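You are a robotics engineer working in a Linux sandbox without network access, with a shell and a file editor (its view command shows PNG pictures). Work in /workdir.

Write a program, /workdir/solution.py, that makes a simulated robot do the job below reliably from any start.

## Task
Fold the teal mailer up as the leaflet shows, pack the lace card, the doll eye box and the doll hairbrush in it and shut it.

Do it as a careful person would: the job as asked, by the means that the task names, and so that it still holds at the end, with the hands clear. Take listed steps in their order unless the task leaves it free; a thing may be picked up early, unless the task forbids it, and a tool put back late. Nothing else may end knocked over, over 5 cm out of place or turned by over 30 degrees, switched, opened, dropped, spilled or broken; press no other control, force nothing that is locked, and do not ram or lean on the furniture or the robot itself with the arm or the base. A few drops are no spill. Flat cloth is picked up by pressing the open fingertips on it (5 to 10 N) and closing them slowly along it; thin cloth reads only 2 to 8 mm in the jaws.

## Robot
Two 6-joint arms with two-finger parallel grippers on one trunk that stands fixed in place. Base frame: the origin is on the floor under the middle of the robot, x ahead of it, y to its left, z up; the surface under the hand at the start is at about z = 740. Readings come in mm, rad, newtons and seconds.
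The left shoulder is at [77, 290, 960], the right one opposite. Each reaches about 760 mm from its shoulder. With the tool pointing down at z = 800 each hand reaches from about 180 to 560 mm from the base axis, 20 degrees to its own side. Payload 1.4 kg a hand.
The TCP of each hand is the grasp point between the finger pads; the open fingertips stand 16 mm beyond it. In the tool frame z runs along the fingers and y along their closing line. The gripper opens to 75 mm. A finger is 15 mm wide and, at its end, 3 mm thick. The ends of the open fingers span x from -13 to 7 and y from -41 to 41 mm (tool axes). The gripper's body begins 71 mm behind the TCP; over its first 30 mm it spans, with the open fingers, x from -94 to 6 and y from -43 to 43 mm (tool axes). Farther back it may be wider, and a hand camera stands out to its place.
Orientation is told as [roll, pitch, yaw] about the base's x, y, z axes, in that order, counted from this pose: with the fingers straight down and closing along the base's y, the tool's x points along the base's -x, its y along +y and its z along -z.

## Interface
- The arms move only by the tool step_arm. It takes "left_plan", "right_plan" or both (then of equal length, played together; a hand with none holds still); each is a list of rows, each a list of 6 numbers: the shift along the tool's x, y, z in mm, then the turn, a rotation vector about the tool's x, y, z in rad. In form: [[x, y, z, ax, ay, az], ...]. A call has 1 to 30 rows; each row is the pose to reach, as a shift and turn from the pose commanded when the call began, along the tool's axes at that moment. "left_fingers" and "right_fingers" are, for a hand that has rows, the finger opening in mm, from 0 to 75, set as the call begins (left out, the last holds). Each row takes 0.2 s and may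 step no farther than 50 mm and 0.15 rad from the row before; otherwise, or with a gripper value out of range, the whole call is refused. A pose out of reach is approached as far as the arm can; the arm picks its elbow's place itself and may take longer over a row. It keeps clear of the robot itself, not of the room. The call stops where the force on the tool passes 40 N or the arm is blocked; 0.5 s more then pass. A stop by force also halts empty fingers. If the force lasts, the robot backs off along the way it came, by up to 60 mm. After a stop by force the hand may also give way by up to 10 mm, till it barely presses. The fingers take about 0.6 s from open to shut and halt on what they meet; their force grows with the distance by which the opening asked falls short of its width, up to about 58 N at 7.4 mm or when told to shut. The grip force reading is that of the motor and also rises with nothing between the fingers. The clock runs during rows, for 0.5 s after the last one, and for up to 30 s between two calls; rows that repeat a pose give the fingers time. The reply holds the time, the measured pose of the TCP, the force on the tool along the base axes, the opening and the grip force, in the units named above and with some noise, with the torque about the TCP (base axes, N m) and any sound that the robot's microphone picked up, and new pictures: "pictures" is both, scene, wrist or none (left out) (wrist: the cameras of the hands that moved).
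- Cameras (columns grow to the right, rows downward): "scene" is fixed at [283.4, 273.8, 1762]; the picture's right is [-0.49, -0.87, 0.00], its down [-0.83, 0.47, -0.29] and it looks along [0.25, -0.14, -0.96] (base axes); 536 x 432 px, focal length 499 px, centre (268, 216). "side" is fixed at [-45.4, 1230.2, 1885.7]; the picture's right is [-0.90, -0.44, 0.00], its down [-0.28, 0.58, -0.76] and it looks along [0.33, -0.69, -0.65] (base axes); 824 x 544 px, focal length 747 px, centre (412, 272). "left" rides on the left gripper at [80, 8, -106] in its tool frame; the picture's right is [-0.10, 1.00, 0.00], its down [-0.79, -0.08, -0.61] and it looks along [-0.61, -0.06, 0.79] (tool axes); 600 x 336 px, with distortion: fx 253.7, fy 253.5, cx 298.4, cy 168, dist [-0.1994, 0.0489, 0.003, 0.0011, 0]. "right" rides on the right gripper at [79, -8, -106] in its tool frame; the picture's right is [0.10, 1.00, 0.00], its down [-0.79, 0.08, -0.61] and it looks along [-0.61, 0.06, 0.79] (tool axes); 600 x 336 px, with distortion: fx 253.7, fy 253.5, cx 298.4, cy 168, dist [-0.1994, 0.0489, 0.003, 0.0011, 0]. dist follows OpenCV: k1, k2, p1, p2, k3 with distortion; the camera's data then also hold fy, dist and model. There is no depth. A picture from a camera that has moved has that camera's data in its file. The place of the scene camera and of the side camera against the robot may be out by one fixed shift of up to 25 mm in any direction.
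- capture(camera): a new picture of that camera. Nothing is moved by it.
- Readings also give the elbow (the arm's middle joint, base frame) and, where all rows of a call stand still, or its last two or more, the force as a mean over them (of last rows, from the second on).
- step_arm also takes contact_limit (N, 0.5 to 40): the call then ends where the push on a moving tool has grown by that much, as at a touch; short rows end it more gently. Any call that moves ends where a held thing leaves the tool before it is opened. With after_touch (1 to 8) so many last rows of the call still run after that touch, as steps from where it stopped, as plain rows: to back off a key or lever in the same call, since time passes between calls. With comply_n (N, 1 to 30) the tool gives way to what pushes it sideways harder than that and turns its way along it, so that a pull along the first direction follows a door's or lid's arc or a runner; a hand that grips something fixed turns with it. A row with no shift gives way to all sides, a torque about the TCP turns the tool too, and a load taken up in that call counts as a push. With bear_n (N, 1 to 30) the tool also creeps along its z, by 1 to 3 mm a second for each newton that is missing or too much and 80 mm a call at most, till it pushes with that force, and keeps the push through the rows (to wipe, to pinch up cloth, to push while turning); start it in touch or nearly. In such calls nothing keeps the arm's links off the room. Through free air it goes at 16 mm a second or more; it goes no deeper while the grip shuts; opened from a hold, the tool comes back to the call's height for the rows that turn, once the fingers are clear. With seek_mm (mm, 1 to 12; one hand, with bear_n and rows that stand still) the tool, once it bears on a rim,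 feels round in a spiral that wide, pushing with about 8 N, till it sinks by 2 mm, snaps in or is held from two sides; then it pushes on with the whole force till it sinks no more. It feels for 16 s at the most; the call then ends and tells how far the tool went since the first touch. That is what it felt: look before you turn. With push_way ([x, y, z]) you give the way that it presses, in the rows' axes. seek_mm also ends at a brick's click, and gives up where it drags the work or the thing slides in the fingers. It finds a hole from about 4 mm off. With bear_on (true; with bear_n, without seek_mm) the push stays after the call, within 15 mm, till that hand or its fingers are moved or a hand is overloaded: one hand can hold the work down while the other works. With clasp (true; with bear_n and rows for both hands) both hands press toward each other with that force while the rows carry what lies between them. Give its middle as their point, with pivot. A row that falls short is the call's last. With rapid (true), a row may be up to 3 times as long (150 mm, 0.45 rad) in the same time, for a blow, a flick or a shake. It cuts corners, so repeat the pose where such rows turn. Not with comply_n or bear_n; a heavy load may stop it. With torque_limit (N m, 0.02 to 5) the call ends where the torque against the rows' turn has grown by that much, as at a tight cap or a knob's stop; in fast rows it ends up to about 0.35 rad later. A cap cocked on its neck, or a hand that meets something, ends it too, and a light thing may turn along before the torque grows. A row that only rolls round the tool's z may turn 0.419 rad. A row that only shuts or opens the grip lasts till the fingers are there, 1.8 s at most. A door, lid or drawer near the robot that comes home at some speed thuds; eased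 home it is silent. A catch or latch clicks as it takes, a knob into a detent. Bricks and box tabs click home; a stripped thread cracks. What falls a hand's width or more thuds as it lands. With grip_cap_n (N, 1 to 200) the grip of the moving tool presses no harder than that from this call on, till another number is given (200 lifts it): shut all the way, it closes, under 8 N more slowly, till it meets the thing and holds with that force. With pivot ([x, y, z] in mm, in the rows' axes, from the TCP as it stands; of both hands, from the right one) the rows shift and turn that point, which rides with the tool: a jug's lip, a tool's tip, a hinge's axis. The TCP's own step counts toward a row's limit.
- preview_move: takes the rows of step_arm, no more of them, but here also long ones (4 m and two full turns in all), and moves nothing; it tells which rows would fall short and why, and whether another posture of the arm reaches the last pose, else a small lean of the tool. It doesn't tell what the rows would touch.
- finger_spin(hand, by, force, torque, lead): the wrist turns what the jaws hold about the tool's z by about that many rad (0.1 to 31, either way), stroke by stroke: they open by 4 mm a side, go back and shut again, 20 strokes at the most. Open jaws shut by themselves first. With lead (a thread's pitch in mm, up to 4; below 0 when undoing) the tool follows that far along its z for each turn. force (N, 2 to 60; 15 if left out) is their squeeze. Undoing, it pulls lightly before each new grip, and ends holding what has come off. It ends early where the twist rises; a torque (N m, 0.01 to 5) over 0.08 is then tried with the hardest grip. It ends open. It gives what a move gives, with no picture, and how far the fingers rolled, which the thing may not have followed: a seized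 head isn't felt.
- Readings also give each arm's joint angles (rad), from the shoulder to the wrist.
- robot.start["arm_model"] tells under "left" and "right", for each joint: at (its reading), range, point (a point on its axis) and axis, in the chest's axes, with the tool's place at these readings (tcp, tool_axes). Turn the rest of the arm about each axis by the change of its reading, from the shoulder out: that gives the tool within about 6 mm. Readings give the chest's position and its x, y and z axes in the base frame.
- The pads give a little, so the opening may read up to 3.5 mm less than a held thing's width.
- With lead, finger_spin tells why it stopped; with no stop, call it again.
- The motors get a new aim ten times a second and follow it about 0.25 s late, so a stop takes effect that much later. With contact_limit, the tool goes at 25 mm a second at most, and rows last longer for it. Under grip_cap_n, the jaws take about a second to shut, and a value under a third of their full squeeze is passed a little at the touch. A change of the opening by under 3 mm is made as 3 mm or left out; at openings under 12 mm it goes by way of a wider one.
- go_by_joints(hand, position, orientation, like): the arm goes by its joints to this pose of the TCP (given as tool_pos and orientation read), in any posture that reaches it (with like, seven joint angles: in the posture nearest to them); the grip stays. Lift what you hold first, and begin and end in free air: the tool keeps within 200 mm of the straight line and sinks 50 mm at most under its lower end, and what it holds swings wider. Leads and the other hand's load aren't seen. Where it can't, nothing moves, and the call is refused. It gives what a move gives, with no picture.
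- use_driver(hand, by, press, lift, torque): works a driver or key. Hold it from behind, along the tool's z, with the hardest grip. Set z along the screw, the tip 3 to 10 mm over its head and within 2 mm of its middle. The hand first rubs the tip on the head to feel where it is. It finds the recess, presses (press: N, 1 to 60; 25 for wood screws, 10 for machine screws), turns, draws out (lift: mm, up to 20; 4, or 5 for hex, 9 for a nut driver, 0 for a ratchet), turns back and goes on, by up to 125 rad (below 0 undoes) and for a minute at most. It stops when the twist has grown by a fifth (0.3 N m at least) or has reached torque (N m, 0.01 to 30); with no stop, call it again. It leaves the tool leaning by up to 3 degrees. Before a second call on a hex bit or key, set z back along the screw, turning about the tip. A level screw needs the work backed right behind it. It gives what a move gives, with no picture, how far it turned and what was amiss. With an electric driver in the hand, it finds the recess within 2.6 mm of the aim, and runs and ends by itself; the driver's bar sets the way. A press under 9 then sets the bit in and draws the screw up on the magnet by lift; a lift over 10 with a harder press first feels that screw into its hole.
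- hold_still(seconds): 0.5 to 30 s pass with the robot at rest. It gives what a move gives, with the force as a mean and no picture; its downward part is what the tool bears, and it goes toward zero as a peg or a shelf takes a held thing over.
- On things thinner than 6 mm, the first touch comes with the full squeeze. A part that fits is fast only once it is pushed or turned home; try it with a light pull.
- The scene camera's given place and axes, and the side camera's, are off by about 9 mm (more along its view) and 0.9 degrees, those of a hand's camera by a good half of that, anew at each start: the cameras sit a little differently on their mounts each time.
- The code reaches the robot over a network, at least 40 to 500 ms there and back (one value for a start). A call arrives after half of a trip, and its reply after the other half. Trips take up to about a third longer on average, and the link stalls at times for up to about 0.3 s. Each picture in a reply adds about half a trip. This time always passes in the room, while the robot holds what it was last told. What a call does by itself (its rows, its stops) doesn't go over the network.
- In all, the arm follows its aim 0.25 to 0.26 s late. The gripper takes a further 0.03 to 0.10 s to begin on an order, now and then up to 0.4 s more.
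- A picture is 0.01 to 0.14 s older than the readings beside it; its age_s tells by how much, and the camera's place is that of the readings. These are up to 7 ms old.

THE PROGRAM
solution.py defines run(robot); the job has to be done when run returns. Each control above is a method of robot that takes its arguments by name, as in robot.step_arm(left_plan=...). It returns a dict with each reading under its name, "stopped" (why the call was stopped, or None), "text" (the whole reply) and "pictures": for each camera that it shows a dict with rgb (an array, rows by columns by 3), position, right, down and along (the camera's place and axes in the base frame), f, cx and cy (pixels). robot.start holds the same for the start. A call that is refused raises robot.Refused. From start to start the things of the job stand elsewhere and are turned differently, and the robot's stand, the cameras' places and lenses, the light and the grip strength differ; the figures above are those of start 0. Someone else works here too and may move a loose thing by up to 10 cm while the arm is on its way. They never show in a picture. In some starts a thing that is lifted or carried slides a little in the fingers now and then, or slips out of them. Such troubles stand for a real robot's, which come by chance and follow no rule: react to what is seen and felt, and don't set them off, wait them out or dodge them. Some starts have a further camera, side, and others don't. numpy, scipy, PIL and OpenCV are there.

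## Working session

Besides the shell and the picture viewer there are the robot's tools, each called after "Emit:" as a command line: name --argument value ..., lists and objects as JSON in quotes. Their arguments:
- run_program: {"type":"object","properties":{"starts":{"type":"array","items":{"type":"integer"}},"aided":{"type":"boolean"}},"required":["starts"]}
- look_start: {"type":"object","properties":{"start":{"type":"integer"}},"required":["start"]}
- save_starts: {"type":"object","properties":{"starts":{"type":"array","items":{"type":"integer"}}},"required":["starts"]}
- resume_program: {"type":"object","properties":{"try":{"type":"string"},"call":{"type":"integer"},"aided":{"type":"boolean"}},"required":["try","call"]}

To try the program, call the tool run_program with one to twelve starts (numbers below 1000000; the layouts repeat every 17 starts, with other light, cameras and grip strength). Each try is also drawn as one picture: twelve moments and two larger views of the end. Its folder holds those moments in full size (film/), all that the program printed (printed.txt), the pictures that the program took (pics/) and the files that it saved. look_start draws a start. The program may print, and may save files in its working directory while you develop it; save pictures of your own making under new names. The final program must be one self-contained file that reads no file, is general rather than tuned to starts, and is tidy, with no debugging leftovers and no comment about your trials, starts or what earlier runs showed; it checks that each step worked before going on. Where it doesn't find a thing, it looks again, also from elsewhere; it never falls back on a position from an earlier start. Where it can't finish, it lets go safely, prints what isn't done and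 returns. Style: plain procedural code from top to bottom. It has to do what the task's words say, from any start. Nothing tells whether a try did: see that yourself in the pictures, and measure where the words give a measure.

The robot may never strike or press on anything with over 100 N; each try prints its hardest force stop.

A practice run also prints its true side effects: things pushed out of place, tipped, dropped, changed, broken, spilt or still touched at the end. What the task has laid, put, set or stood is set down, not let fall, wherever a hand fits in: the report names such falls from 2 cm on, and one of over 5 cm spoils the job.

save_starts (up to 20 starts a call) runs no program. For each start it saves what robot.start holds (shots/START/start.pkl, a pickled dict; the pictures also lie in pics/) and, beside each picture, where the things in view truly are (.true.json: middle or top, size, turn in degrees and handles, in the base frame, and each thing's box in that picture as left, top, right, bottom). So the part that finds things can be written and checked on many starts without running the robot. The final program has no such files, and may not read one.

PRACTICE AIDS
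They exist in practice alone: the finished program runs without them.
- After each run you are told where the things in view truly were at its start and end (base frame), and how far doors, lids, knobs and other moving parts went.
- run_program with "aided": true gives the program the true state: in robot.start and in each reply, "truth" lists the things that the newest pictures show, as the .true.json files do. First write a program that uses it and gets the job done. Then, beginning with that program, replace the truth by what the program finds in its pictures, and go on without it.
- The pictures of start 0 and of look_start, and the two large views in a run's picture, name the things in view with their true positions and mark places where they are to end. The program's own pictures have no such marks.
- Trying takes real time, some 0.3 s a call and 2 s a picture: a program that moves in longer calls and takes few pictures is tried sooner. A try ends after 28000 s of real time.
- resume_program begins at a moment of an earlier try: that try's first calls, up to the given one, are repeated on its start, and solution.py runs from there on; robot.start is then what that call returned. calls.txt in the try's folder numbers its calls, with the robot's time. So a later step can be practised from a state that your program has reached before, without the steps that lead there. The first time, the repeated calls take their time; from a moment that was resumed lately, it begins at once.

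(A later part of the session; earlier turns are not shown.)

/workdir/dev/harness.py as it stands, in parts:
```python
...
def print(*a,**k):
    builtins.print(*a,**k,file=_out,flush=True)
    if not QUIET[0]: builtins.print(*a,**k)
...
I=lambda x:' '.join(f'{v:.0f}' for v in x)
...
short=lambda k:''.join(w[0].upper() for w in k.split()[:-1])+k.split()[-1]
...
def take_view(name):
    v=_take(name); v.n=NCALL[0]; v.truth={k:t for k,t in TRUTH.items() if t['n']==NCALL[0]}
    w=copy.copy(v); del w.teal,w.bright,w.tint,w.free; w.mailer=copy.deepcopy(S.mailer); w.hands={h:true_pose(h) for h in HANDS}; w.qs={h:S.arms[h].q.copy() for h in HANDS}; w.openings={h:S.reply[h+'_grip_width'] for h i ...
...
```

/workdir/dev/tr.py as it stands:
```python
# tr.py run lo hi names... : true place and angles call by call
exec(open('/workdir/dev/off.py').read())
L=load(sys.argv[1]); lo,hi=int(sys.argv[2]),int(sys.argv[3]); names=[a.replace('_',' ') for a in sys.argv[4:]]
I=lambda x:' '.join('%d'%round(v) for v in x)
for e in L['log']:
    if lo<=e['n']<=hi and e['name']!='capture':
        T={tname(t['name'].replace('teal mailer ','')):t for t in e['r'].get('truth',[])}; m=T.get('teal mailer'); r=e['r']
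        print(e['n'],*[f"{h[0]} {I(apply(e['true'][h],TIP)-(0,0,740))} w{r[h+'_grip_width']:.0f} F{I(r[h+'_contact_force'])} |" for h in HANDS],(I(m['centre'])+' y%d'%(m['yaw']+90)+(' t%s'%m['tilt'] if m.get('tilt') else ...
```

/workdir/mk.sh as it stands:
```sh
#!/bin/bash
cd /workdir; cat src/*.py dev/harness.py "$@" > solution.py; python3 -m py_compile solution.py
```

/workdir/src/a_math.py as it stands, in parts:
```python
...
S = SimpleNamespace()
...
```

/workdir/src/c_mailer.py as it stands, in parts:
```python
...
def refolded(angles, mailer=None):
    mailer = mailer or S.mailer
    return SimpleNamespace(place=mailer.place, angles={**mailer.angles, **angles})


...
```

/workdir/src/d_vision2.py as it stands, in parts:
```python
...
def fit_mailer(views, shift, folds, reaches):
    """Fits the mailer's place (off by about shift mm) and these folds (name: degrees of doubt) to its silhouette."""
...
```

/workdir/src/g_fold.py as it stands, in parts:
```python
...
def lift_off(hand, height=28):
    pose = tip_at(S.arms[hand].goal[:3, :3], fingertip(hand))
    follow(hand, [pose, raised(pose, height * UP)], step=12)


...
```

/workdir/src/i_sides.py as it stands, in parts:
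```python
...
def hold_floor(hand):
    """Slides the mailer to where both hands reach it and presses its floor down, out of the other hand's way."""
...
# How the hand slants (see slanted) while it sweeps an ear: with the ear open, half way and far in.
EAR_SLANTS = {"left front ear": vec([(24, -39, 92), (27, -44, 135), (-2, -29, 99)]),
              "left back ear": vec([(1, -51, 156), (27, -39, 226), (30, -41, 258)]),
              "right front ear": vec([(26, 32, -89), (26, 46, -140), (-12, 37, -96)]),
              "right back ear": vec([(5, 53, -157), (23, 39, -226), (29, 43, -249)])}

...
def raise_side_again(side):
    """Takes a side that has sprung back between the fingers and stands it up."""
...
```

```bash
cd /workdir && python3 dev/tr.py 113.152 668 764 front back right_front_ear right_back_ear left_top left_inner| sed 's/right front ear/RF/;s/right back ear/RB/;s/left //g' | cut -c1-170 | awk 'NR<44 || NR%4==0 || NR>84'
```

```text
668 l 385 191 65 w57 F0 0 2 | r 395 22 102 w75 F-3 -4 0 | 392 110 741 y0 front=76 RF=83 RB=89 top=33 inner=81 
669 l 385 190 65 w57 F1 -1 2 | r 394 22 80 w75 F1 1 1 | 392 110 741 y0 front=76 RF=83 RB=89 top=33 inner=81 
670 l 385 190 65 w57 F0 0 2 | r 393 21 78 w75 F-3 -4 0 | 392 110 741 y0 front=76 RF=83 RB=89 top=33 inner=81 
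671 l 385 190 65 w57 F1 -1 2 | r 395 22 80 w75 F2 1 -1 | 392 110 741 y0 front=76 RF=83 RB=89 top=33 inner=81 
672 l 385 190 65 w57 F1 0 1 | r 396 24 83 w75 F0 0 -1 | 392 110 741 y0 front=76 RF=83 RB=89 top=33 inner=81 
673 l 385 190 65 w57 F0 1 2 | r 394 23 83 w75 F3 4 0 | 392 110 741 y0 front=76 RF=83 RB=89 top=33 inner=81 
674 l 385 191 65 w58 F-1 -1 2 | r 394 22 74 w75 F-2 -1 4 | 392 110 741 y0 front=76 RF=83 RB=89 top=33 inner=81 
675 l 385 190 65 w57 F0 0 2 | r 393 22 74 w75 F-5 -4 5 | 392 110 741 y0 front=76 RF=83 RB=88 top=33 inner=81 
676 l 385 190 65 w58 F0 0 1 | r 393 22 74 w75 F2 4 8 | 392 110 742 y0 front=76 RF=83 RB=87 top=33 inner=81 
677 l 385 190 65 w58 F0 0 2 | r 392 21 73 w75 F-1 2 10 | 392 110 742 y0 front=76 RF=82 RB=86 top=33 inner=81 
678 l 385 190 65 w58 F0 0 1 | r 390 19 71 w70 F-5 0 11 | 392 110 742 y0 front=76 RF=78 RB=84 top=33 inner=81 
679 l 385 190 65 w58 F1 -1 2 | r 387 18 69 w67 F-4 0 9 | 392 110 742 y0 front=76 RF=74 RB=82 top=33 inner=81 
680 l 386 190 65 w57 F0 -1 1 | r 392 18 67 w63 F-6 -2 8 | 395 109 741 y1 front=76 RF=74 RB=81 top=33 inner=81 
681 l 386 190 65 w58 F0 -1 2 | r 394 19 67 w58 F-3 -1 8 | 395 109 742 y1 front=76 RF=74 RB=82 top=33 inner=81 
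682 l 386 190 65 w58 F0 0 1 | r 395 19 67 w55 F0 3 11 | 395 109 741 y1 front=76 RF=74 RB=82 top=33 inner=81 
683 l 386 190 65 w58 F-1 0 1 | r 397 19 66 w51 F-4 -2 8 | 395 109 741 y1 front=76 RF=74 RB=83 top=33 inner=81 
684 l 386 190 65 w58 F-1 1 1 | r 397 20 65 w47 F-3 0 11 | 395 109 742 y1 front=76 RF=74 RB=84 top=33 inner=81 
685 l 386 190 65 w58 F1 0 1 | r 398 19 64 w43 F-6 -2 11 | 395 109 742 y1 front=76 RF=74 RB=84 top=33 inner=81 
686 l 386 190 65 w58 F0 0 2 | r 399 20 64 w38 F1 2 13 | 395 109 742 y1 front=76 RF=74 RB=84 top=33 inner=81 
687 l 386 190 65 w58 F-1 0 0 | r 400 20 63 w35 F-4 -2 15 | 395 109 741 y1 front=76 RF=74 RB=85 top=33 inner=81 
688 l 386 190 65 w58 F0 0 1 | r 400 20 63 w35 F-1 2 13 | 395 109 741 y1 front=76 RF=74 RB=85 top=33 inner=81 
689 l 385 189 64 w63 F-1 0 4 | r 400 20 63 w35 F0 1 12 | 395 109 741 y1 front=76 RF=74 RB=84 top=33 inner=80 
690 l 389 190 58 w55 F-5 2 11 | r 401 20 64 w35 F2 3 13 | 395 109 741 y1 front=76 RF=74 RB=85 top=18 inner=101 
691 l 393 188 53 w51 F-8 2 18 | r 402 20 64 w35 F0 1 14 | 397 109 741 y1 front=76 RF=74 RB=85 top=8 inner=115 
692 l 411 191 36 w45 F-1 0 0 | r 404 21 67 w35 F0 0 2 | 402 111 741 y-2 front=77 back=86 RF=74 RB=83 top=27 inner=114 
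693 l 410 197 33 w45 F0 -4 4 | r 403 20 65 w35 F0 1 12 | 402 112 741 y-2 front=77 back=86 RF=74 RB=82 top=31 inner=114 
694 l 421 197 36 w45 F-5 0 1 | r 403 20 64 w35 F-2 -1 13 | 406 115 741 y-4 front=78 back=87 RF=74 RB=79 top=34 inner=110 
695 l 423 200 34 w45 F0 -2 4 | r 403 20 64 w35 F-3 -2 11 | 407 115 741 y-5 front=78 back=87 RF=74 RB=79 top=34 inner=112 
696 l 423 209 32 w16 F-2 -1 11 | r 401 19 62 w35 F-2 -1 12 | 407 115 741 y-4 front=79 RF=73 RB=78 top=46 inner=123 
697 l 419 209 32 w16 F5 -4 1 | r 401 19 62 w35 F-2 -1 11 | 405 114 741 y-3 front=80 RF=73 RB=78 top=47 inner=123 
698 l 417 210 32 w15 F5 -2 0 | r 401 19 62 w35 F-1 0 12 | 404 115 741 y-3 front=81 RF=73 RB=77 top=49 inner=122 
699 l 415 211 31 w13 F2 -2 1 | r 401 19 62 w35 F-2 -1 12 | 403 115 741 y-2 front=81 RF=73 RB=77 top=52 inner=122 
700 l 414 212 30 w9 F2 -2 0 | r 401 19 62 w35 F-1 0 12 | 403 115 741 y-2 RF=73 RB=77 top=58 inner=121 
701 l 413 213 23 w9 F0 -2 9 | r 401 19 62 w35 F-1 0 12 | 403 115 741 y-2 front=82 RF=73 RB=77 top=60 inner=120 
702 l 411 213 14 w9 F1 -2 12 | r 401 19 62 w35 F-2 0 11 | 403 115 741 y-2 front=82 RF=73 RB=77 top=60 inner=120 
703 l 411 213 13 w9 F-6 0 23 | r 401 19 62 w35 F-3 0 10 | 403 115 741 y-2 front=82 RF=73 RB=77 top=64 inner=116 
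704 l 410 214 11 w9 F-4 -1 26 | r 400 19 61 w35 F-2 -1 12 | 403 115 741 y-2 front=83 RF=72 RB=77 top=67 inner=113 
705 l 410 212 11 w14 F-5 0 28 | r 400 19 61 w35 F-2 -1 11 | 403 115 741 y-2 front=83 RF=72 RB=77 top=70 inner=105 
706 l 411 214 13 w14 F2 -2 22 | r 400 19 61 w35 F-1 -1 12 | 403 115 741 y-2 front=83 RF=72 RB=77 top=70 inner=105 
707 l 411 214 12 w14 F-5 0 25 | r 400 19 61 w35 F-1 0 11 | 403 115 741 y-2 front=83 RF=72 RB=77 top=70 inner=105 
708 l 412 211 13 w14 F-3 0 19 | r 400 19 61 w35 F-2 0 12 | 403 115 741 y-2 front=83 RF=72 RB=77 top=70 inner=105 
709 l 412 211 13 w14 F0 -3 21 | r 400 19 61 w35 F-1 -1 11 | 403 115 741 y-2 front=83 RF=72 RB=77 top=70 inner=106 
710 l 412 211 13 w13 F-1 -2 19 | r 400 19 61 w35 F-2 0 12 | 403 115 741 y-2 front=83 RF=72 RB=77 top=70 inner=106 
711 l 412 211 13 w12 F0 -1 20 | r 400 19 61 w35 F-1 -1 12 | 403 115 741 y-2 front=83 RF=72 RB=77 top=70 inner=107 
715 l 411 212 11 w12 F-4 -2 26 | r 400 19 61 w35 F-1 0 10 | 403 115 741 y-2 front=83 RF=72 RB=77 top=70 inner=107 
719 l 414 214 14 w14 F-5 1 9 | r 400 19 61 w35 F-1 -1 11 | 403 115 741 y-2 front=83 RF=72 RB=77 top=69 inner=108 
723 l 411 214 11 w9 F-5 0 26 | r 400 19 61 w35 F-2 0 12 | 403 115 741 y-2 front=83 RF=72 RB=77 top=69 inner=111 
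727 l 412 213 13 w13 F-5 -2 26 | r 400 18 61 w35 F-1 -1 12 | 403 115 741 y-2 front=83 RF=71 RB=77 top=70 inner=107 
731 l 413 213 13 w9 F0 0 16 | r 400 18 61 w35 F-2 0 12 | 403 115 741 y-2 front=83 RF=71 RB=77 top=69 inner=111 
735 l 409 216 10 w9 F-1 0 27 | r 400 18 61 w35 F-2 0 12 | 403 115 741 y-2 front=83 RF=71 RB=76 top=69 inner=111 
739 l 413 211 14 w14 F-2 -2 10 | r 400 18 61 w35 F0 0 13 | 403 115 741 y-2 front=83 RF=71 RB=76 top=70 inner=107 
743 l 411 214 13 w9 F-1 -1 24 | r 400 18 61 w35 F-1 0 11 | 403 115 741 y-2 front=83 RF=71 RB=76 top=69 inner=111 
747 l 410 213 13 w14 F7 -1 24 | r 399 18 63 w35 F-1 -1 13 | 403 115 743 y-2 t1 front=83 RF=71 RB=76 top=71 inner=104 
751 l 415 209 15 w14 F-2 0 8 | r 401 19 62 w35 F0 0 2 | 404 115 741 y-1 front=83 RF=71 RB=77 top=70 inner=106 
752 l 410 214 8 w14 F-6 0 35 | r 400 19 60 w35 F-1 0 10 | 404 115 741 y-1 front=83 RF=71 RB=77 top=70 inner=106 
753 l 413 211 12 w14 F-8 -1 27 | r 400 19 60 w35 F-1 0 11 | 404 115 741 y-1 front=83 RF=71 RB=77 top=70 inner=106 
755 l 406 212 14 w14 F1 -1 -2 | r 400 18 60 w35 F-1 1 13 | 404 115 742 y-1 front=83 RF=71 RB=77 top=68 inner=111 
756 l 406 200 33 w45 F1 0 -3 | r 400 18 60 w35 F-1 1 11 | 404 115 742 y-1 front=82 RF=71 RB=77 top=65 inner=91 
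757 l 390 198 48 w58 F0 0 -2 | r 400 18 60 w35 F0 1 11 | 404 115 742 y-1 front=82 RF=71 RB=77 top=65 inner=89 
758 l 383 202 63 w66 F-1 -1 -2 | r 400 18 60 w35 F0 1 12 | 404 115 742 y-1 front=82 RF=71 RB=77 top=65 inner=88 
759 l 385 232 62 w72 F-4 -2 0 | r 400 18 60 w35 F-1 1 11 | 404 115 742 y-1 RF=71 RB=77 top=65 inner=86 
760 l 385 250 57 w75 F-4 -2 1 | r 400 18 60 w35 F-1 0 12 | 405 115 742 y-2 RF=70 RB=76 top=65 inner=83 
761 l 385 252 55 w75 F1 0 0 | r 400 18 60 w35 F-1 0 12 | 405 115 742 y-2 RF=70 RB=76 top=65 inner=82 
762 l 371 296 136 w75 F0 -1 -2 | r 400 18 60 w35 F-1 1 13 | 405 115 742 y-2 front=81 back=91 RF=70 RB=76 top=64 
763 l 371 296 136 w75 F0 -1 -2 | r 397 17 62 w55 F-4 -2 2 | 410 116 742 y-1 front=80 back=91 RF=55 RB=74 top=64 
764 l 371 296 136 w75 F1 -1 -2 | r 399 4 155 w55 F2 3 -1 | 408 112 741 y-1 RF=67 RB=74 top=64 inner=74 
```

```bash
cd /workdir && python3 dev/tr.py 113.152 652 690 front back left_outer left_front_ear left_back_ear left_top left_inner| sed 's/left front ear/LF/;s/left back ear/LB/;s/left //g' | cut -c1-170 | awk 'NR<16 || NR%4==0'; echo;  python3 dev/tr.py 112.145 566 662 front back left_outer left_front_ear left_back_ear left_top left_inner| sed 's/left front ear/LF/;s/left back ear/LB/;s/left //g' | cut -c1-170 | tail -42 | awk 'NR%3==0'; grep -A6 "slipped off" runs/112_start145/out.txt | cut -c1-200
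```

```text
653 l 357 280 230 w0 F-2 0 -1 | r 387 89 11 w0 F1 -1 1 | 392 116 741 y-1 front=77 back=80 outer=41 LF=81 LB=77 
654 l 357 280 230 w0 F-1 0 0 | r 386 89 3 w0 F2 1 15 | 392 116 741 y-1 front=77 back=80 outer=41 LF=81 LB=77 inner=75 
655 l 385 290 91 w67 F0 0 1 | r 386 89 3 w0 F1 1 14 | 392 116 741 y-1 front=77 back=80 outer=41 LF=81 LB=77 top=32 inner=75 
656 l 389 259 54 w67 F1 2 1 | r 386 89 3 w0 F2 1 15 | 392 116 741 y-1 front=77 back=80 outer=42 LF=81 LB=77 top=32 inner=75 
657 l 388 253 61 w48 F3 2 -2 | r 386 89 3 w0 F1 1 16 | 392 116 741 y-1 front=77 back=80 outer=42 LF=81 LB=77 top=32 inner=75 
658 l 390 244 69 w48 F3 2 -1 | r 386 89 3 w0 F1 1 16 | 392 116 741 y-1 front=77 back=79 outer=51 LF=81 LB=78 top=32 inner=75 
659 l 391 235 73 w48 F4 3 -2 | r 386 89 3 w0 F0 1 14 | 392 116 741 y-1 front=77 back=78 outer=58 LF=81 LB=80 top=32 inner=75 
660 l 389 226 74 w48 F3 2 -1 | r 386 89 3 w0 F0 2 15 | 392 116 741 y-1 front=77 back=77 outer=65 LF=82 LB=82 top=32 inner=75 
661 l 388 215 74 w48 F4 1 0 | r 386 89 3 w0 F1 2 15 | 392 116 741 y-1 front=76 back=77 outer=74 LF=85 LB=85 top=32 inner=75 
662 l 387 205 73 w48 F5 1 -1 | r 386 89 3 w0 F0 1 14 | 392 116 741 y-1 front=76 back=77 outer=81 LF=87 LB=87 top=32 inner=76 
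663 l 386 196 67 w48 F-2 4 -1 | r 386 89 3 w0 F1 1 15 | 392 116 741 y-1 front=76 back=77 outer=89 LF=89 LB=89 top=33 inner=79 
664 l 385 193 67 w52 F2 0 -2 | r 386 89 3 w0 F1 1 15 | 392 116 741 y-1 front=76 back=77 outer=89 LF=90 LB=89 top=32 inner=77 
665 l 385 192 66 w58 F0 -1 3 | r 386 89 3 w0 F1 1 15 | 392 116 741 y-1 front=76 back=77 outer=88 LF=89 LB=89 top=32 inner=77 
666 l 385 191 65 w58 F1 0 2 | r 387 88 56 w0 F-2 -1 -1 | 392 110 741 y0 front=76 back=77 outer=84 LF=88 LB=88 top=33 inner=81 
667 l 385 191 65 w58 F0 0 3 | r 321 -187 174 w0 F2 1 0 | 392 110 741 y0 front=76 back=77 outer=84 LF=88 LB=88 top=33 inner=81 
668 l 385 191 65 w57 F0 0 2 | r 395 22 102 w75 F-3 -4 0 | 392 110 741 y0 front=76 outer=84 LF=88 LB=88 top=33 inner=81 
672 l 385 190 65 w57 F1 0 1 | r 396 24 83 w75 F0 0 -1 | 392 110 741 y0 front=76 outer=84 LF=88 LB=88 top=33 inner=81 
676 l 385 190 65 w58 F0 0 1 | r 393 22 74 w75 F2 4 8 | 392 110 742 y0 front=76 outer=84 LF=88 LB=88 top=33 inner=81 
680 l 386 190 65 w57 F0 -1 1 | r 392 18 67 w63 F-6 -2 8 | 395 109 741 y1 front=76 outer=84 LF=88 LB=89 top=33 inner=81 
684 l 386 190 65 w58 F-1 1 1 | r 397 20 65 w47 F-3 0 11 | 395 109 742 y1 front=76 outer=84 LF=88 LB=89 top=33 inner=81 
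688 l 386 190 65 w58 F0 0 1 | r 400 20 63 w35 F-1 2 13 | 395 109 741 y1 front=76 outer=84 LF=88 LB=89 top=33 inner=81 

623 l 345 281 234 w0 F0 0 0 | r 373 91 1 w0 F0 0 13 | 400 115 741 y0 front=70 back=74 outer=48 LF=89 LB=86 inner=42 
626 l 369 259 115 w10 F3 3 -1 | r 373 91 1 w0 F0 0 14 | 400 115 741 y0 front=70 back=74 outer=58 LF=89 LB=86 top=1 inner=42 
629 l 373 222 108 w42 F5 2 -1 | r 373 91 1 w0 F0 1 13 | 400 115 741 y0 front=70 back=74 outer=75 LF=89 LB=86 top=4 inner=55 
632 l 377 211 103 w74 F2 0 -1 | r 373 91 1 w0 F1 2 13 | 400 115 741 y0 front=70 back=74 outer=85 LF=89 LB=88 top=6 inner=61 
635 l 376 206 90 w74 F-2 1 2 | r 373 90 55 w0 F-1 0 -2 | 400 115 741 y0 front=70 back=74 outer=85 LF=89 LB=88 top=9 inner=76 
638 l 376 206 90 w74 F0 1 2 | r 383 26 79 w75 F3 3 1 | 400 115 741 y0 outer=85 LF=89 LB=88 top=9 inner=76 
641 l 376 206 90 w74 F-1 0 2 | r 385 25 81 w75 F0 1 -2 | 400 115 741 y0 outer=85 LF=89 LB=88 top=9 inner=76 
644 l 376 206 90 w74 F-1 1 3 | r 383 22 74 w75 F2 2 4 | 400 115 741 y0 outer=85 LF=89 LB=88 top=9 inner=76 
647 l 376 206 89 w74 F-1 0 2 | r 388 23 71 w71 F2 0 12 | 400 115 741 y0 outer=85 LF=89 LB=88 top=9 inner=76 
650 l 376 206 89 w74 F0 1 2 | r 386 22 68 w58 F0 -4 12 | 400 115 741 y0 outer=85 LF=89 LB=88 top=9 inner=77 
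653 l 376 206 89 w74 F0 0 2 | r 385 22 66 w46 F5 1 12 | 400 115 741 y0 outer=85 LF=89 LB=89 top=9 inner=77 
656 l 376 206 89 w74 F0 0 2 | r 385 22 62 w34 F4 1 15 | 400 115 741 y0 outer=85 LF=89 LB=89 top=9 inner=77 
659 l 375 197 74 w70 F0 2 2 | r 385 22 62 w34 F2 -1 12 | 400 115 741 y0 front=89 outer=90 LF=90 LB=90 top=10 inner=89 
662 l 384 197 42 w51 F2 0 2 | r 385 22 62 w34 F2 -2 12 | 400 115 741 y0 front=89 outer=88 LF=90 LB=89 top=9 inner=124 
  at 557 ['fold_side', 'pull_walls_up'] Backing off: a finger has slipped off its ear
fold t1087 (392 104 9) off -15 5 1 s94 back=81/82 Lwing=19/18 Louter=50/50 Linner=37/42 RBear=81/70 raise_~6 pull_w~16 ck 570
fold_side t1097 (393 103 9) off -14 4 1 s96 RFear=86/87 RBear=70/70 ck 577
slide_bla t1141 (385 121 1) off -15 6 1 s97  ck 595
fold t1195 (385 121 1) off -15 6 1 s97 Linner=36/42 RBear=89/88 fold_e~4 ck 619
  SOUND 683 heard: click, click
fold t1340 (385 122 -0) off -15 5 1 s98 front=91/90 back=87/88 LBear=84/90 Louter=91/90 Ltop=90/90 Linner=90/89 raise_~5 pull_w~4 latch_~8 releas~17 ck 705
```

```bash
cd /workdir && cat > dev/x.py <<'E'
RESUME=('113_start152',650); QUIET[0]=False
_pw=pull_walls_up
def probe(label):
    views=[take_view(n) for n in ('left','right','scene')]; keep=S.mailer
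    folds={'front':8,'back':8,'right front ear':10,'right back ear':10,'left outer':4,'left inner':6,'left top':6}
    for vs in ([0],[1],[2],[0,1,2]):
        S.mailer=refolded({'front':81,'back':81},keep); fit_mailer([views[i] for i in vs],4,folds,(14,8,4,3))
        print(label,[views[i].name for i in vs],I(S.mailer.place[:2]),{short(k):round(S.mailer.angles[k]) for k in folds})
    S.mailer=keep; print('   truth',{short(k):(TRUTH[k]['now'],NCALL[0]-TRUTH[k]['n']) for k in folds})
def pull_walls_up(hand):
    _pw(hand); probe('pulled'); raise SystemExit
def main():
    hold_floor('right'); raise_side_again('left'); lift_off('right',55); pull_walls_up('right')
E
./mk.sh dev/x.py
```

```text
(no output)
```

Emit:
resume_program --try "runs/113_start152" --call 650 --aided true

```text
start 152: the program ran to its end; ended at 1200 s after 37 calls; force stops 0; side effects: mailer left inner is still touched; mailer right front ear is still touched; picture: runs/114_start152/film.png
truly, at the start (base frame, mm): teal mailer middle [369.0, 112.0, 741.0], turned -122.0 degrees; lace card middle [321.0, -270.0, 748.0], turned 26.0 degrees; teal mailer inside top [372.0, 110.0, 743.0], turned -122.0 degrees; doll eye box middle [355.0, -187.0, 748.0], turned -105.0 degrees; doll hairbrush middle [542.0, -216.0, 748.0], turned -110.0 degrees; teal mailer right front ear middle [222.0, 58.0, 741.0], turned to -0.0 degrees (shut 90.0, open 0.0); teal mailer front wall middle [285.0, 163.0, 741.0], turned to 0.0 degrees (shut 90.0, open 0.0); teal mailer right outer wall middle [298.0, -3.0, 741.0], turned to -0.0 degrees (shut 90.0, open 0.0); pinned hair strip middle [341.0, -358.0, 756.0], turned -180.0 degrees; teal mailer right wall top middle [277.0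, -37.0, 741.0], turned to 0.0 degrees (shut 90.0, open 0.0); pinned hair strip middle [397.0, -358.0, 756.0], turned -180.0 degrees; pinned hair strip middle [285.0, -358.0, 756.0], turned 180.0 degrees; teal mailer right inner wall middle [256.0, -70.0, 741.0], turned to 0.0 degrees (shut 90.0, open 0.0); teal mailer right back ear middle [387.0, -43.0, 741.0], turned to 0.0 degrees (shut 90.0, open 0.0); teal mailer right lid wing middle [474.0, -87.0, 741.0], turned to 0.0 degrees (shut 90.0, open 0.0); pinned hair strip middle [453.0, -358.0, 756.0], turned -180.0 degrees
truly, at the end (base frame, mm): teal mailer middle [396.0, 109.0, 741.0], turned -88.0 degrees; lace card middle [321.0, -270.0, 748.0], turned 26.0 degrees; teal mailer inside top [400.0, 109.0, 743.0], turned -88.0 degrees; doll eye box middle [432.0, -257.0, 748.0], turned -173.0 degrees; doll hairbrush middle [542.0, -216.0, 748.0], turned -110.0 degrees; teal mailer left inner wall middle [393.0, 177.0, 808.0], turned to 82.2 degrees (shut 90.0, open 0.0); teal mailer right front ear middle [349.0, -7.0, 780.0], turned to 44.2 degrees (shut 90.0, open 0.0); teal mailer left wall top middle [391.0, 213.0, 817.0], turned to 32.4 degrees (shut 90.0, open 0.0); teal mailer left front ear middle [349.0, 203.0, 782.0], turned to 87.9 degrees (shut 90.0, open 0.0); teal mailer left outer wall middle [392.0, 211.0, 778.0], turned to 84.6 degrees (shut 90.0, open 0.0); teal mailer right outer wall middle [401.0, -26.0, 742.0], turned to 0.0 degrees (shut 90.0, open 0.0); teal mailer right back ear middle [439.0, 9.0, 779.0], turned to 75.6 degrees (shut 90.0, open 0.0); teal mailer left back ear middle [430.0, 206.0, 780.0], turned to 88.6 degrees (shut 90.0, open 0.0); teal mailer right wall top middle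 [403.0, -65.0, 742.0], turned to -0.0 degrees (shut 90.0, open 0.0); teal mailer front wall middle [325.0, 106.0, 777.0], turned to 75.7 degrees (shut 90.0, open 0.0); teal mailer left lid wing middle [459.0, 225.0, 875.0], turned to 20.9 degrees (shut 90.0, open 0.0)
truly, parts that move: teal mailer right front ear turns from 90 (shut) to 0 (open) degrees: -0 at the start, -0 to 86.8 on the way, 44.2 at the end; teal mailer front wall turns from 90 (shut) to 0 (open) degrees: 0 at the start, 0 to 85.8 on the way, 75.7 at the end; teal mailer right outer wall turns from 90 (shut) to 0 (open) degrees: -0 at the start, -0 to 0.9 on the way, 0 at the end; teal mailer right wall top turns from 90 (shut) to 0 (open) degrees: 0 at the start, 0 to 0 on the way, -0 at the end; teal mailer right inner wall turns from 90 (shut) to 0 (open) degrees: 0 at the start, 0 to 18.4 on the way, 18.2 at the end; teal mailer right back ear turns from 90 (shut) to 0 (open) degrees: 0 at the start, 0 to 166.5 on the way, 75.6 at the end; teal mailer right lid wing turns from 90 (shut) to 0 (open) degrees: 0 at the start, 0 to 0.1 on the way, 0.1 at the end; teal mailer left lid wing turns from 90 (shut) to 0 (open) degrees: 27.6 at the start, 11.3 to 27.6 on the way, 20.9 at the end
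TROUBLE the right fingers are held up
real 36 cpu 1 sim 1199.7
```

```bash
cd /workdir && python3 dev/tr.py 114.152 662 690 front back left_outer right_front_ear right_back_ear| sed 's/right front ear/RF/;s/right back ear/RB/;s/left //g' | cut -c1-170
```

```text
662 l 386 206 72 w48 F3 0 -1 | r 387 89 3 w0 F0 1 16 | 392 116 741 y-1 front=76 back=77 outer=81 RF=83 RB=90 
663 l 388 195 68 w48 F-4 3 1 | r 386 90 3 w0 F1 1 15 | 392 116 741 y-1 front=76 back=77 outer=89 RF=83 RB=90 
664 l 387 194 68 w52 F4 -1 0 | r 387 90 3 w0 F0 0 15 | 392 116 741 y-1 front=76 back=77 outer=89 RF=83 RB=90 
665 l 386 192 64 w58 F1 1 4 | r 386 90 3 w0 F2 2 14 | 392 116 741 y-1 front=76 back=77 outer=88 RF=83 RB=90 
666 l 385 191 64 w57 F0 0 3 | r 387 88 56 w0 F-1 -1 -2 | 392 111 741 y0 front=76 back=77 outer=84 RF=83 RB=89 
667 l 385 191 64 w57 F-2 0 2 | r 321 -187 175 w0 F4 2 0 | 392 110 741 y0 front=76 back=77 outer=84 RF=83 RB=89 
668 l 385 191 64 w57 F0 0 3 | r 396 22 102 w75 F-4 -4 0 | 392 110 741 y0 front=76 outer=85 RF=83 RB=89 
669 l 385 191 64 w57 F0 0 3 | r 394 23 80 w75 F0 0 2 | 392 110 741 y0 front=76 outer=85 RF=83 RB=89 
670 l 385 191 64 w57 F0 -1 2 | r 394 22 78 w75 F3 2 -1 | 392 110 741 y0 front=76 outer=85 RF=83 RB=89 
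671 l 385 191 64 w57 F0 0 1 | r 393 21 79 w75 F-1 -1 -2 | 392 110 741 y0 front=76 outer=85 RF=83 RB=89 
672 l 385 191 64 w57 F-1 1 1 | r 396 23 82 w75 F-1 -1 -1 | 392 110 741 y0 front=76 outer=85 RF=83 RB=89 
673 l 385 191 64 w57 F-1 -1 3 | r 395 23 81 w75 F4 4 1 | 392 110 741 y0 front=76 outer=85 RF=83 RB=89 
674 l 385 191 64 w57 F0 1 1 | r 392 24 74 w75 F0 -1 4 | 392 110 741 y0 front=76 outer=85 RF=83 RB=89 
675 l 385 190 64 w57 F0 0 4 | r 392 23 74 w75 F-6 -3 5 | 392 110 741 y0 front=76 outer=85 RF=83 RB=89 
676 l 385 190 64 w57 F0 1 2 | r 392 22 73 w75 F2 6 7 | 392 110 742 y0 front=76 outer=85 RF=83 RB=87 
677 l 385 190 64 w57 F0 1 2 | r 391 22 72 w75 F-3 0 8 | 392 110 742 y0 front=76 outer=85 RF=82 RB=86 
678 l 385 190 64 w57 F-1 0 1 | r 389 20 71 w70 F-6 -2 8 | 392 110 742 y0 front=76 outer=85 RF=80 RB=84 
679 l 385 190 64 w57 F-1 0 2 | r 387 17 69 w67 F-3 2 10 | 392 110 742 y0 front=76 outer=85 RF=74 RB=80 
680 l 385 189 64 w58 F0 0 3 | r 397 18 68 w63 F-2 -1 6 | 396 110 741 y3 front=76 outer=85 RF=74 RB=80 
681 l 385 189 64 w58 F-2 0 2 | r 397 19 67 w59 F-4 -2 6 | 396 110 741 y3 front=76 outer=85 RF=74 RB=80 
682 l 386 190 64 w58 F-1 1 1 | r 397 19 66 w54 F0 3 10 | 396 110 741 y3 front=76 outer=85 RF=74 RB=80 
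683 l 386 190 64 w58 F0 0 1 | r 398 18 65 w52 F-3 -1 8 | 396 110 741 y3 front=76 outer=85 RF=74 RB=80 
684 l 386 190 64 w58 F-1 0 2 | r 398 18 65 w47 F-1 0 9 | 396 110 741 y3 front=76 outer=85 RF=74 RB=80 
685 l 386 190 64 w58 F-1 1 2 | r 398 18 63 w43 F-2 0 10 | 396 110 741 y3 front=76 outer=85 RF=74 RB=79 
686 l 386 190 64 w58 F0 0 2 | r 397 18 62 w39 F-2 0 9 | 396 110 741 y3 front=76 outer=85 RF=74 RB=80 
687 l 385 190 64 w57 F0 0 2 | r 381 5 29 w35 F-1 0 1 | 396 109 741 y2 front=76 outer=85 RF=44 RB=76 
```

View /workdir/runs/114_start152/film.png

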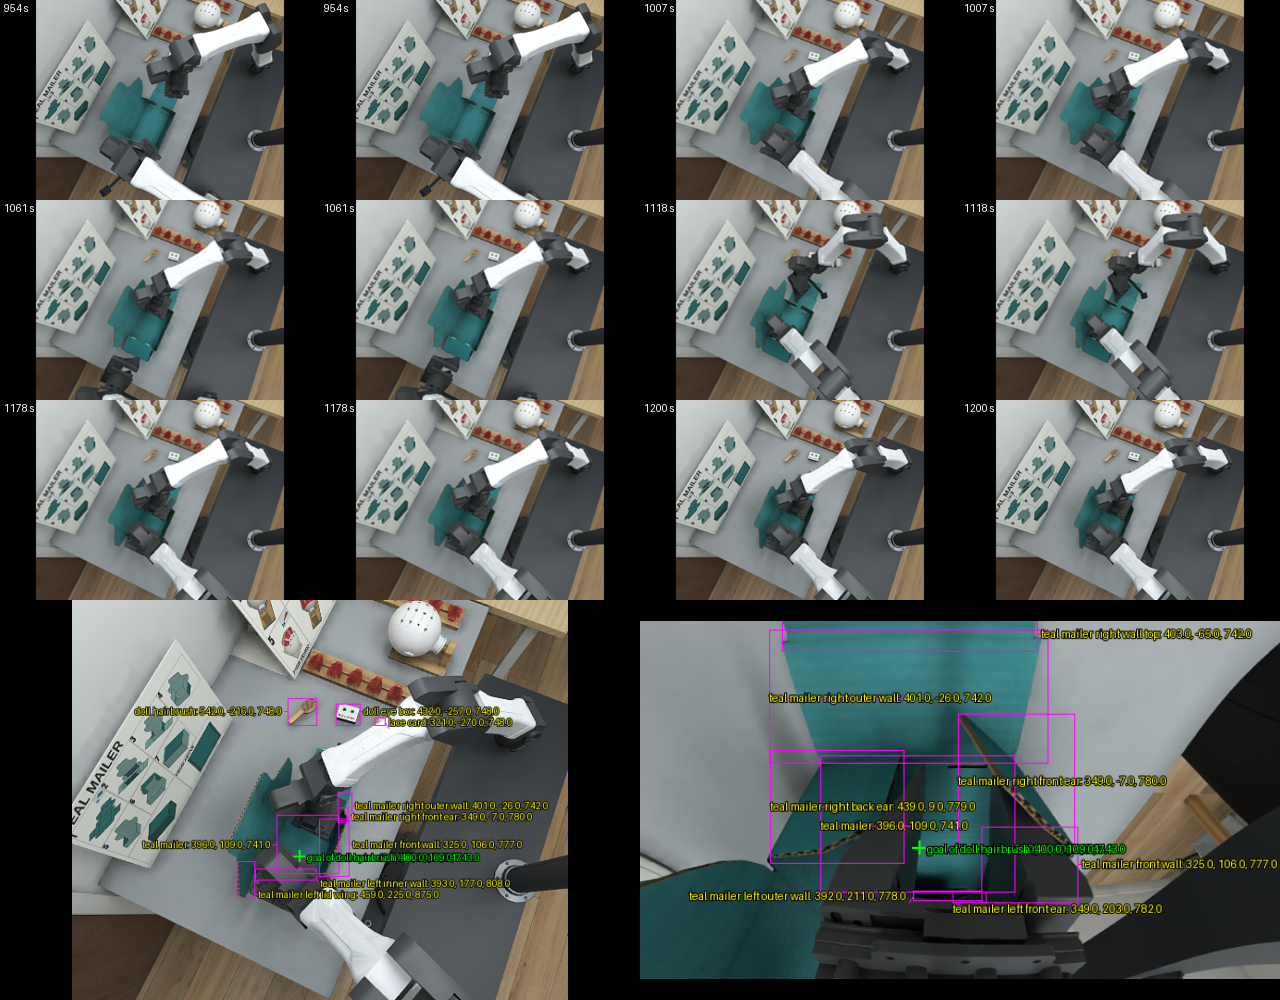

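```bash
cd /workdir && cat > dev/x.py <<'E'
RESUME=('113_start152',650); QUIET[0]=False
def probe(label,fr=None):
    views=[take_view(n) for n in ('left','right','scene')]; keep=S.mailer
    folds={'front':5,'back':5,'right front ear':5,'right back ear':5,'left outer':4,'left inner':8,'left top':8,'right inner':1,'lid':1,'right wing':1}
    m=TRUTH['teal mailer']
    for vs in ([0],[1],[2],[1,2],[0,1,2]):
        S.mailer=refolded(fr or {},keep); fit_mailer([views[i] for i in vs],5,folds,(22,14,8,4,3))
        print(label,[views[i].name[0] for i in vs],'off',I(S.mailer.place[:2]-m['centre'][:2]),round(np.degrees(S.mailer.place[2])-90-m['yaw']),I([S.mailer.angles[k] for k in folds]))
    S.mailer=keep; print('   truth',I([TRUTH[k]['now'] for k in folds]),'before off',I(S.mailer.place[:2]-m['centre'][:2]),NCALL[0])
_travel=travel
def travel(hand,pose,fingers=None):
    r=_travel(hand,pose,fingers)
    if traceback.extract_stack(limit=2)[0].name=='pull_walls_up': probe('hover')
    return r
def main():
    hold_floor('right'); raise_side_again('left'); lift_off('right',55)
    try: pull_walls_up('right')
    except Trouble as e: print(e)
    probe('pulled',{'front':81,'back':81})
E
./mk.sh dev/x.py
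```

```text
(no output)
```

Emit:
resume_program --try "runs/113_start152" --call 650 --aided true

```text
start 152: the program ran to its end; ended at 1179 s after 21 calls; force stops 0; side effects: mailer left side is still touched; mailer left inner is still touched; picture: runs/115_start152/film.png
truly, at the start (base frame, mm): teal mailer middle [369.0, 112.0, 741.0], turned -122.0 degrees; lace card middle [321.0, -270.0, 748.0], turned 26.0 degrees; teal mailer inside top [372.0, 110.0, 743.0], turned -122.0 degrees; doll eye box middle [355.0, -187.0, 748.0], turned -105.0 degrees; doll hairbrush middle [542.0, -216.0, 748.0], turned -110.0 degrees; teal mailer right front ear middle [222.0, 58.0, 741.0], turned to -0.0 degrees (shut 90.0, open 0.0); teal mailer front wall middle [285.0, 163.0, 741.0], turned to 0.0 degrees (shut 90.0, open 0.0); teal mailer right outer wall middle [298.0, -3.0, 741.0], turned to -0.0 degrees (shut 90.0, open 0.0); pinned hair strip middle [341.0, -358.0, 756.0], turned -180.0 degrees; teal mailer right wall top middle [277.0, -37.0, 741.0], turned to 0.0 degrees (shut 90.0, open 0.0); pinned hair strip middle [397.0, -358.0, 756.0], turned -180.0 degrees; pinned hair strip middle [285.0, -358.0, 756.0], turned 180.0 degrees; teal mailer right inner wall middle [256.0, -70.0, 741.0], turned to 0.0 degrees (shut 90.0, open 0.0); teal mailer right back ear middle [387.0, -43.0, 741.0], turned to 0.0 degrees (shut 90.0, open 0.0); teal mailer right lid wing middle [474.0, -87.0, 741.0], turned to 0.0 degrees (shut 90.0, open 0.0); pinned hair strip middle [453.0, -358.0, 756.0], turned -180.0 degrees
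truly, at the end (base frame, mm): teal mailer middle [391.0, 109.0, 741.0], turned -90.0 degrees; lace card middle [321.0, -270.0, 748.0], turned 26.0 degrees; teal mailer inside top [395.0, 109.0, 743.0], turned -90.0 degrees; doll eye box middle [432.0, -257.0, 748.0], turned -173.0 degrees; doll hairbrush middle [542.0, -216.0, 748.0], turned -110.0 degrees; teal mailer left inner wall middle [392.0, 177.0, 809.0], turned to 80.8 degrees (shut 90.0, open 0.0); teal mailer left wall top middle [392.0, 213.0, 817.0], turned to 32.9 degrees (shut 90.0, open 0.0); teal mailer left front ear middle [349.0, 205.0, 782.0], turned to 87.8 degrees (shut 90.0, open 0.0); teal mailer left outer wall middle [392.0, 211.0, 778.0], turned to 84.3 degrees (shut 90.0, open 0.0); teal mailer left back ear middle [435.0, 205.0, 782.0], turned to 87.9 degrees (shut 90.0, open 0.0); teal mailer right front ear middle [347.0, 11.0, 782.0], turned to 83.2 degrees (shut 90.0, open 0.0); teal mailer right back ear middle [434.0, 14.0, 782.0], turned to 89.4 degrees (shut 90.0, open 0.0); teal mailer right lid wing middle [483.0, -6.0, 871.0], turned to 0.1 degrees (shut 90.0, open 0.0); teal mailer front wall middle [321.0, 110.0, 777.0], turned to 75.7 degrees (shut 90.0, open 0.0); teal mailer left lid wing middle [475.0, 221.0, 873.0], turned to 20.9 degrees (shut 90.0, open 0.0); teal mailer right outer wall middle [391.0, -26.0, 742.0], turned to 0.0 degrees (shut 90.0, open 0.0)
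truly, parts that move: teal mailer right front ear turns from 90 (shut) to 0 (open) degrees: -0 at the start, -0 to 83.2 on the way, 83.2 at the end; teal mailer front wall turns from 90 (shut) to 0 (open) degrees: 0 at the start, 0 to 77.2 on the way, 75.7 at the end; teal mailer right outer wall turns from 90 (shut) to 0 (open) degrees: -0 at the start, -0 to 0.5 on the way, 0 at the end; teal mailer right wall top turns from 90 (shut) to 0 (open) degrees: 0 at the start, 0 to 0 on the way, -0 at the end; teal mailer right inner wall turns from 90 (shut) to 0 (open) degrees: 0 at the start, 0 to 0 on the way, 0 at the end; teal mailer right back ear turns from 90 (shut) to 0 (open) degrees: 0 at the start, 0 to 89.5 on the way, 89.4 at the end; teal mailer right lid wing turns from 90 (shut) to 0 (open) degrees: 0 at the start, 0 to 0.1 on the way, 0.1 at the end; teal mailer left lid wing turns from 90 (shut) to 0 (open) degrees: 20.9 at the start, 20.9 to 20.9 on the way, 20.9 at the end
hover ['l'] off 5 4 0 75 77 84 88 85 104 10 19 -0 -0
hover ['r'] off 5 3 0 76 77 82 89 91 96 9 20 -1 -0
hover ['s'] off 6 4 0 77 77 85 88 90 99 10 20 0 -0
hover ['r', 's'] off 5 3 0 77 77 82 89 92 95 9 20 -0 -0
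hover ['l', 'r', 's'] off 5 3 0 76 77 82 89 85 105 11 20 -1 -1
Traceback (most recent call last):
  File "solution.py", line 2395, in run
    if RESUME: restore(robot); main()
                               ~~~~^^
  File "solution.py", line 2444, in main
    try: pull_walls_up('right')
         ~~~~~~~~~~~~~^^^^^^^^^
  File "solution.py", line 1697, in pull_walls_up
    travel(hand, ear_pull(hand, 75, 100, u=middle), 75)
    ~~~~~~^^^^^^^^^^^^^^^^^^^^^^^^^^^^^^^^^^^^^^^^^^^^^
  File "solution.py", line 2440, in travel
    if traceback.extract_stack(limit=2)[0].name=='pull_walls_up': probe('hover')
                                                                  ~~~~~^^^^^^^^^
  File "solution.py", line 2436, in probe
    S.mailer=keep; print('   truth',I([TRUTH[k]['now'] for k in folds]),'before off',I(S.mailer.place[:2]-m['centre'][:2]),NCALL[0])
                                       ~~~~~^^^
KeyError: 'right inner'

CRASH
real 25 cpu 2 sim 1177.9
```

```bash
cd /workdir && wc -l src/*.py && cat dev/x.py && cat mk.sh
```

```text
    92 src/a_math.py
   267 src/b_arm.py
   100 src/c_mailer.py
   235 src/d_vision.py
    78 src/d_vision2.py
   116 src/d_vision3.py
   106 src/e_start.py
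   194 src/f_hand.py
   119 src/f_look.py
   159 src/g_fold.py
   111 src/h_walls.py
   242 src/i_sides.py
   251 src/j_things.py
   191 src/k_lid.py
    45 src/l_run.py
  2306 total
RESUME=('113_start152',650); QUIET[0]=False
def probe(label,fr=None):
    views=[take_view(n) for n in ('left','right','scene')]; keep=S.mailer
    folds={'front':5,'back':5,'right front ear':5,'right back ear':5,'left outer':4,'left inner':8,'left top':8,'right inner':1,'lid':1,'right wing':1}
    m=TRUTH['teal mailer']
    for vs in ([0],[1],[2],[1,2],[0,1,2]):
        S.mailer=refolded(fr or {},keep); fit_mailer([views[i] for i in vs],5,folds,(22,14,8,4,3))
        print(label,[views[i].name[0] for i in vs],'off',I(S.mailer.place[:2]-m['centre'][:2]),round(np.degrees(S.mailer.place[2])-90-m['yaw']),I([S.mailer.angles[k] for k in folds]))
    S.mailer=keep; print('   truth',I([TRUTH[k]['now'] for k in folds]),'before off',I(S.mailer.place[:2]-m['centre'][:2]),NCALL[0])
_travel=travel
def travel(hand,pose,fingers=None):
    r=_travel(hand,pose,fingers)
    if traceback.extract_stack(limit=2)[0].name=='pull_walls_up': probe('hover')
    return r
def main():
    hold_floor('right'); raise_side_again('left'); lift_off('right',55)
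    try: pull_walls_up('right')
    except Trouble as e: print(e)
    probe('pulled',{'front':81,'back':81})
#!/bin/bash
cd /workdir; cat src/*.py dev/harness.py "$@" > solution.py; python3 -m py_compile solution.py
```

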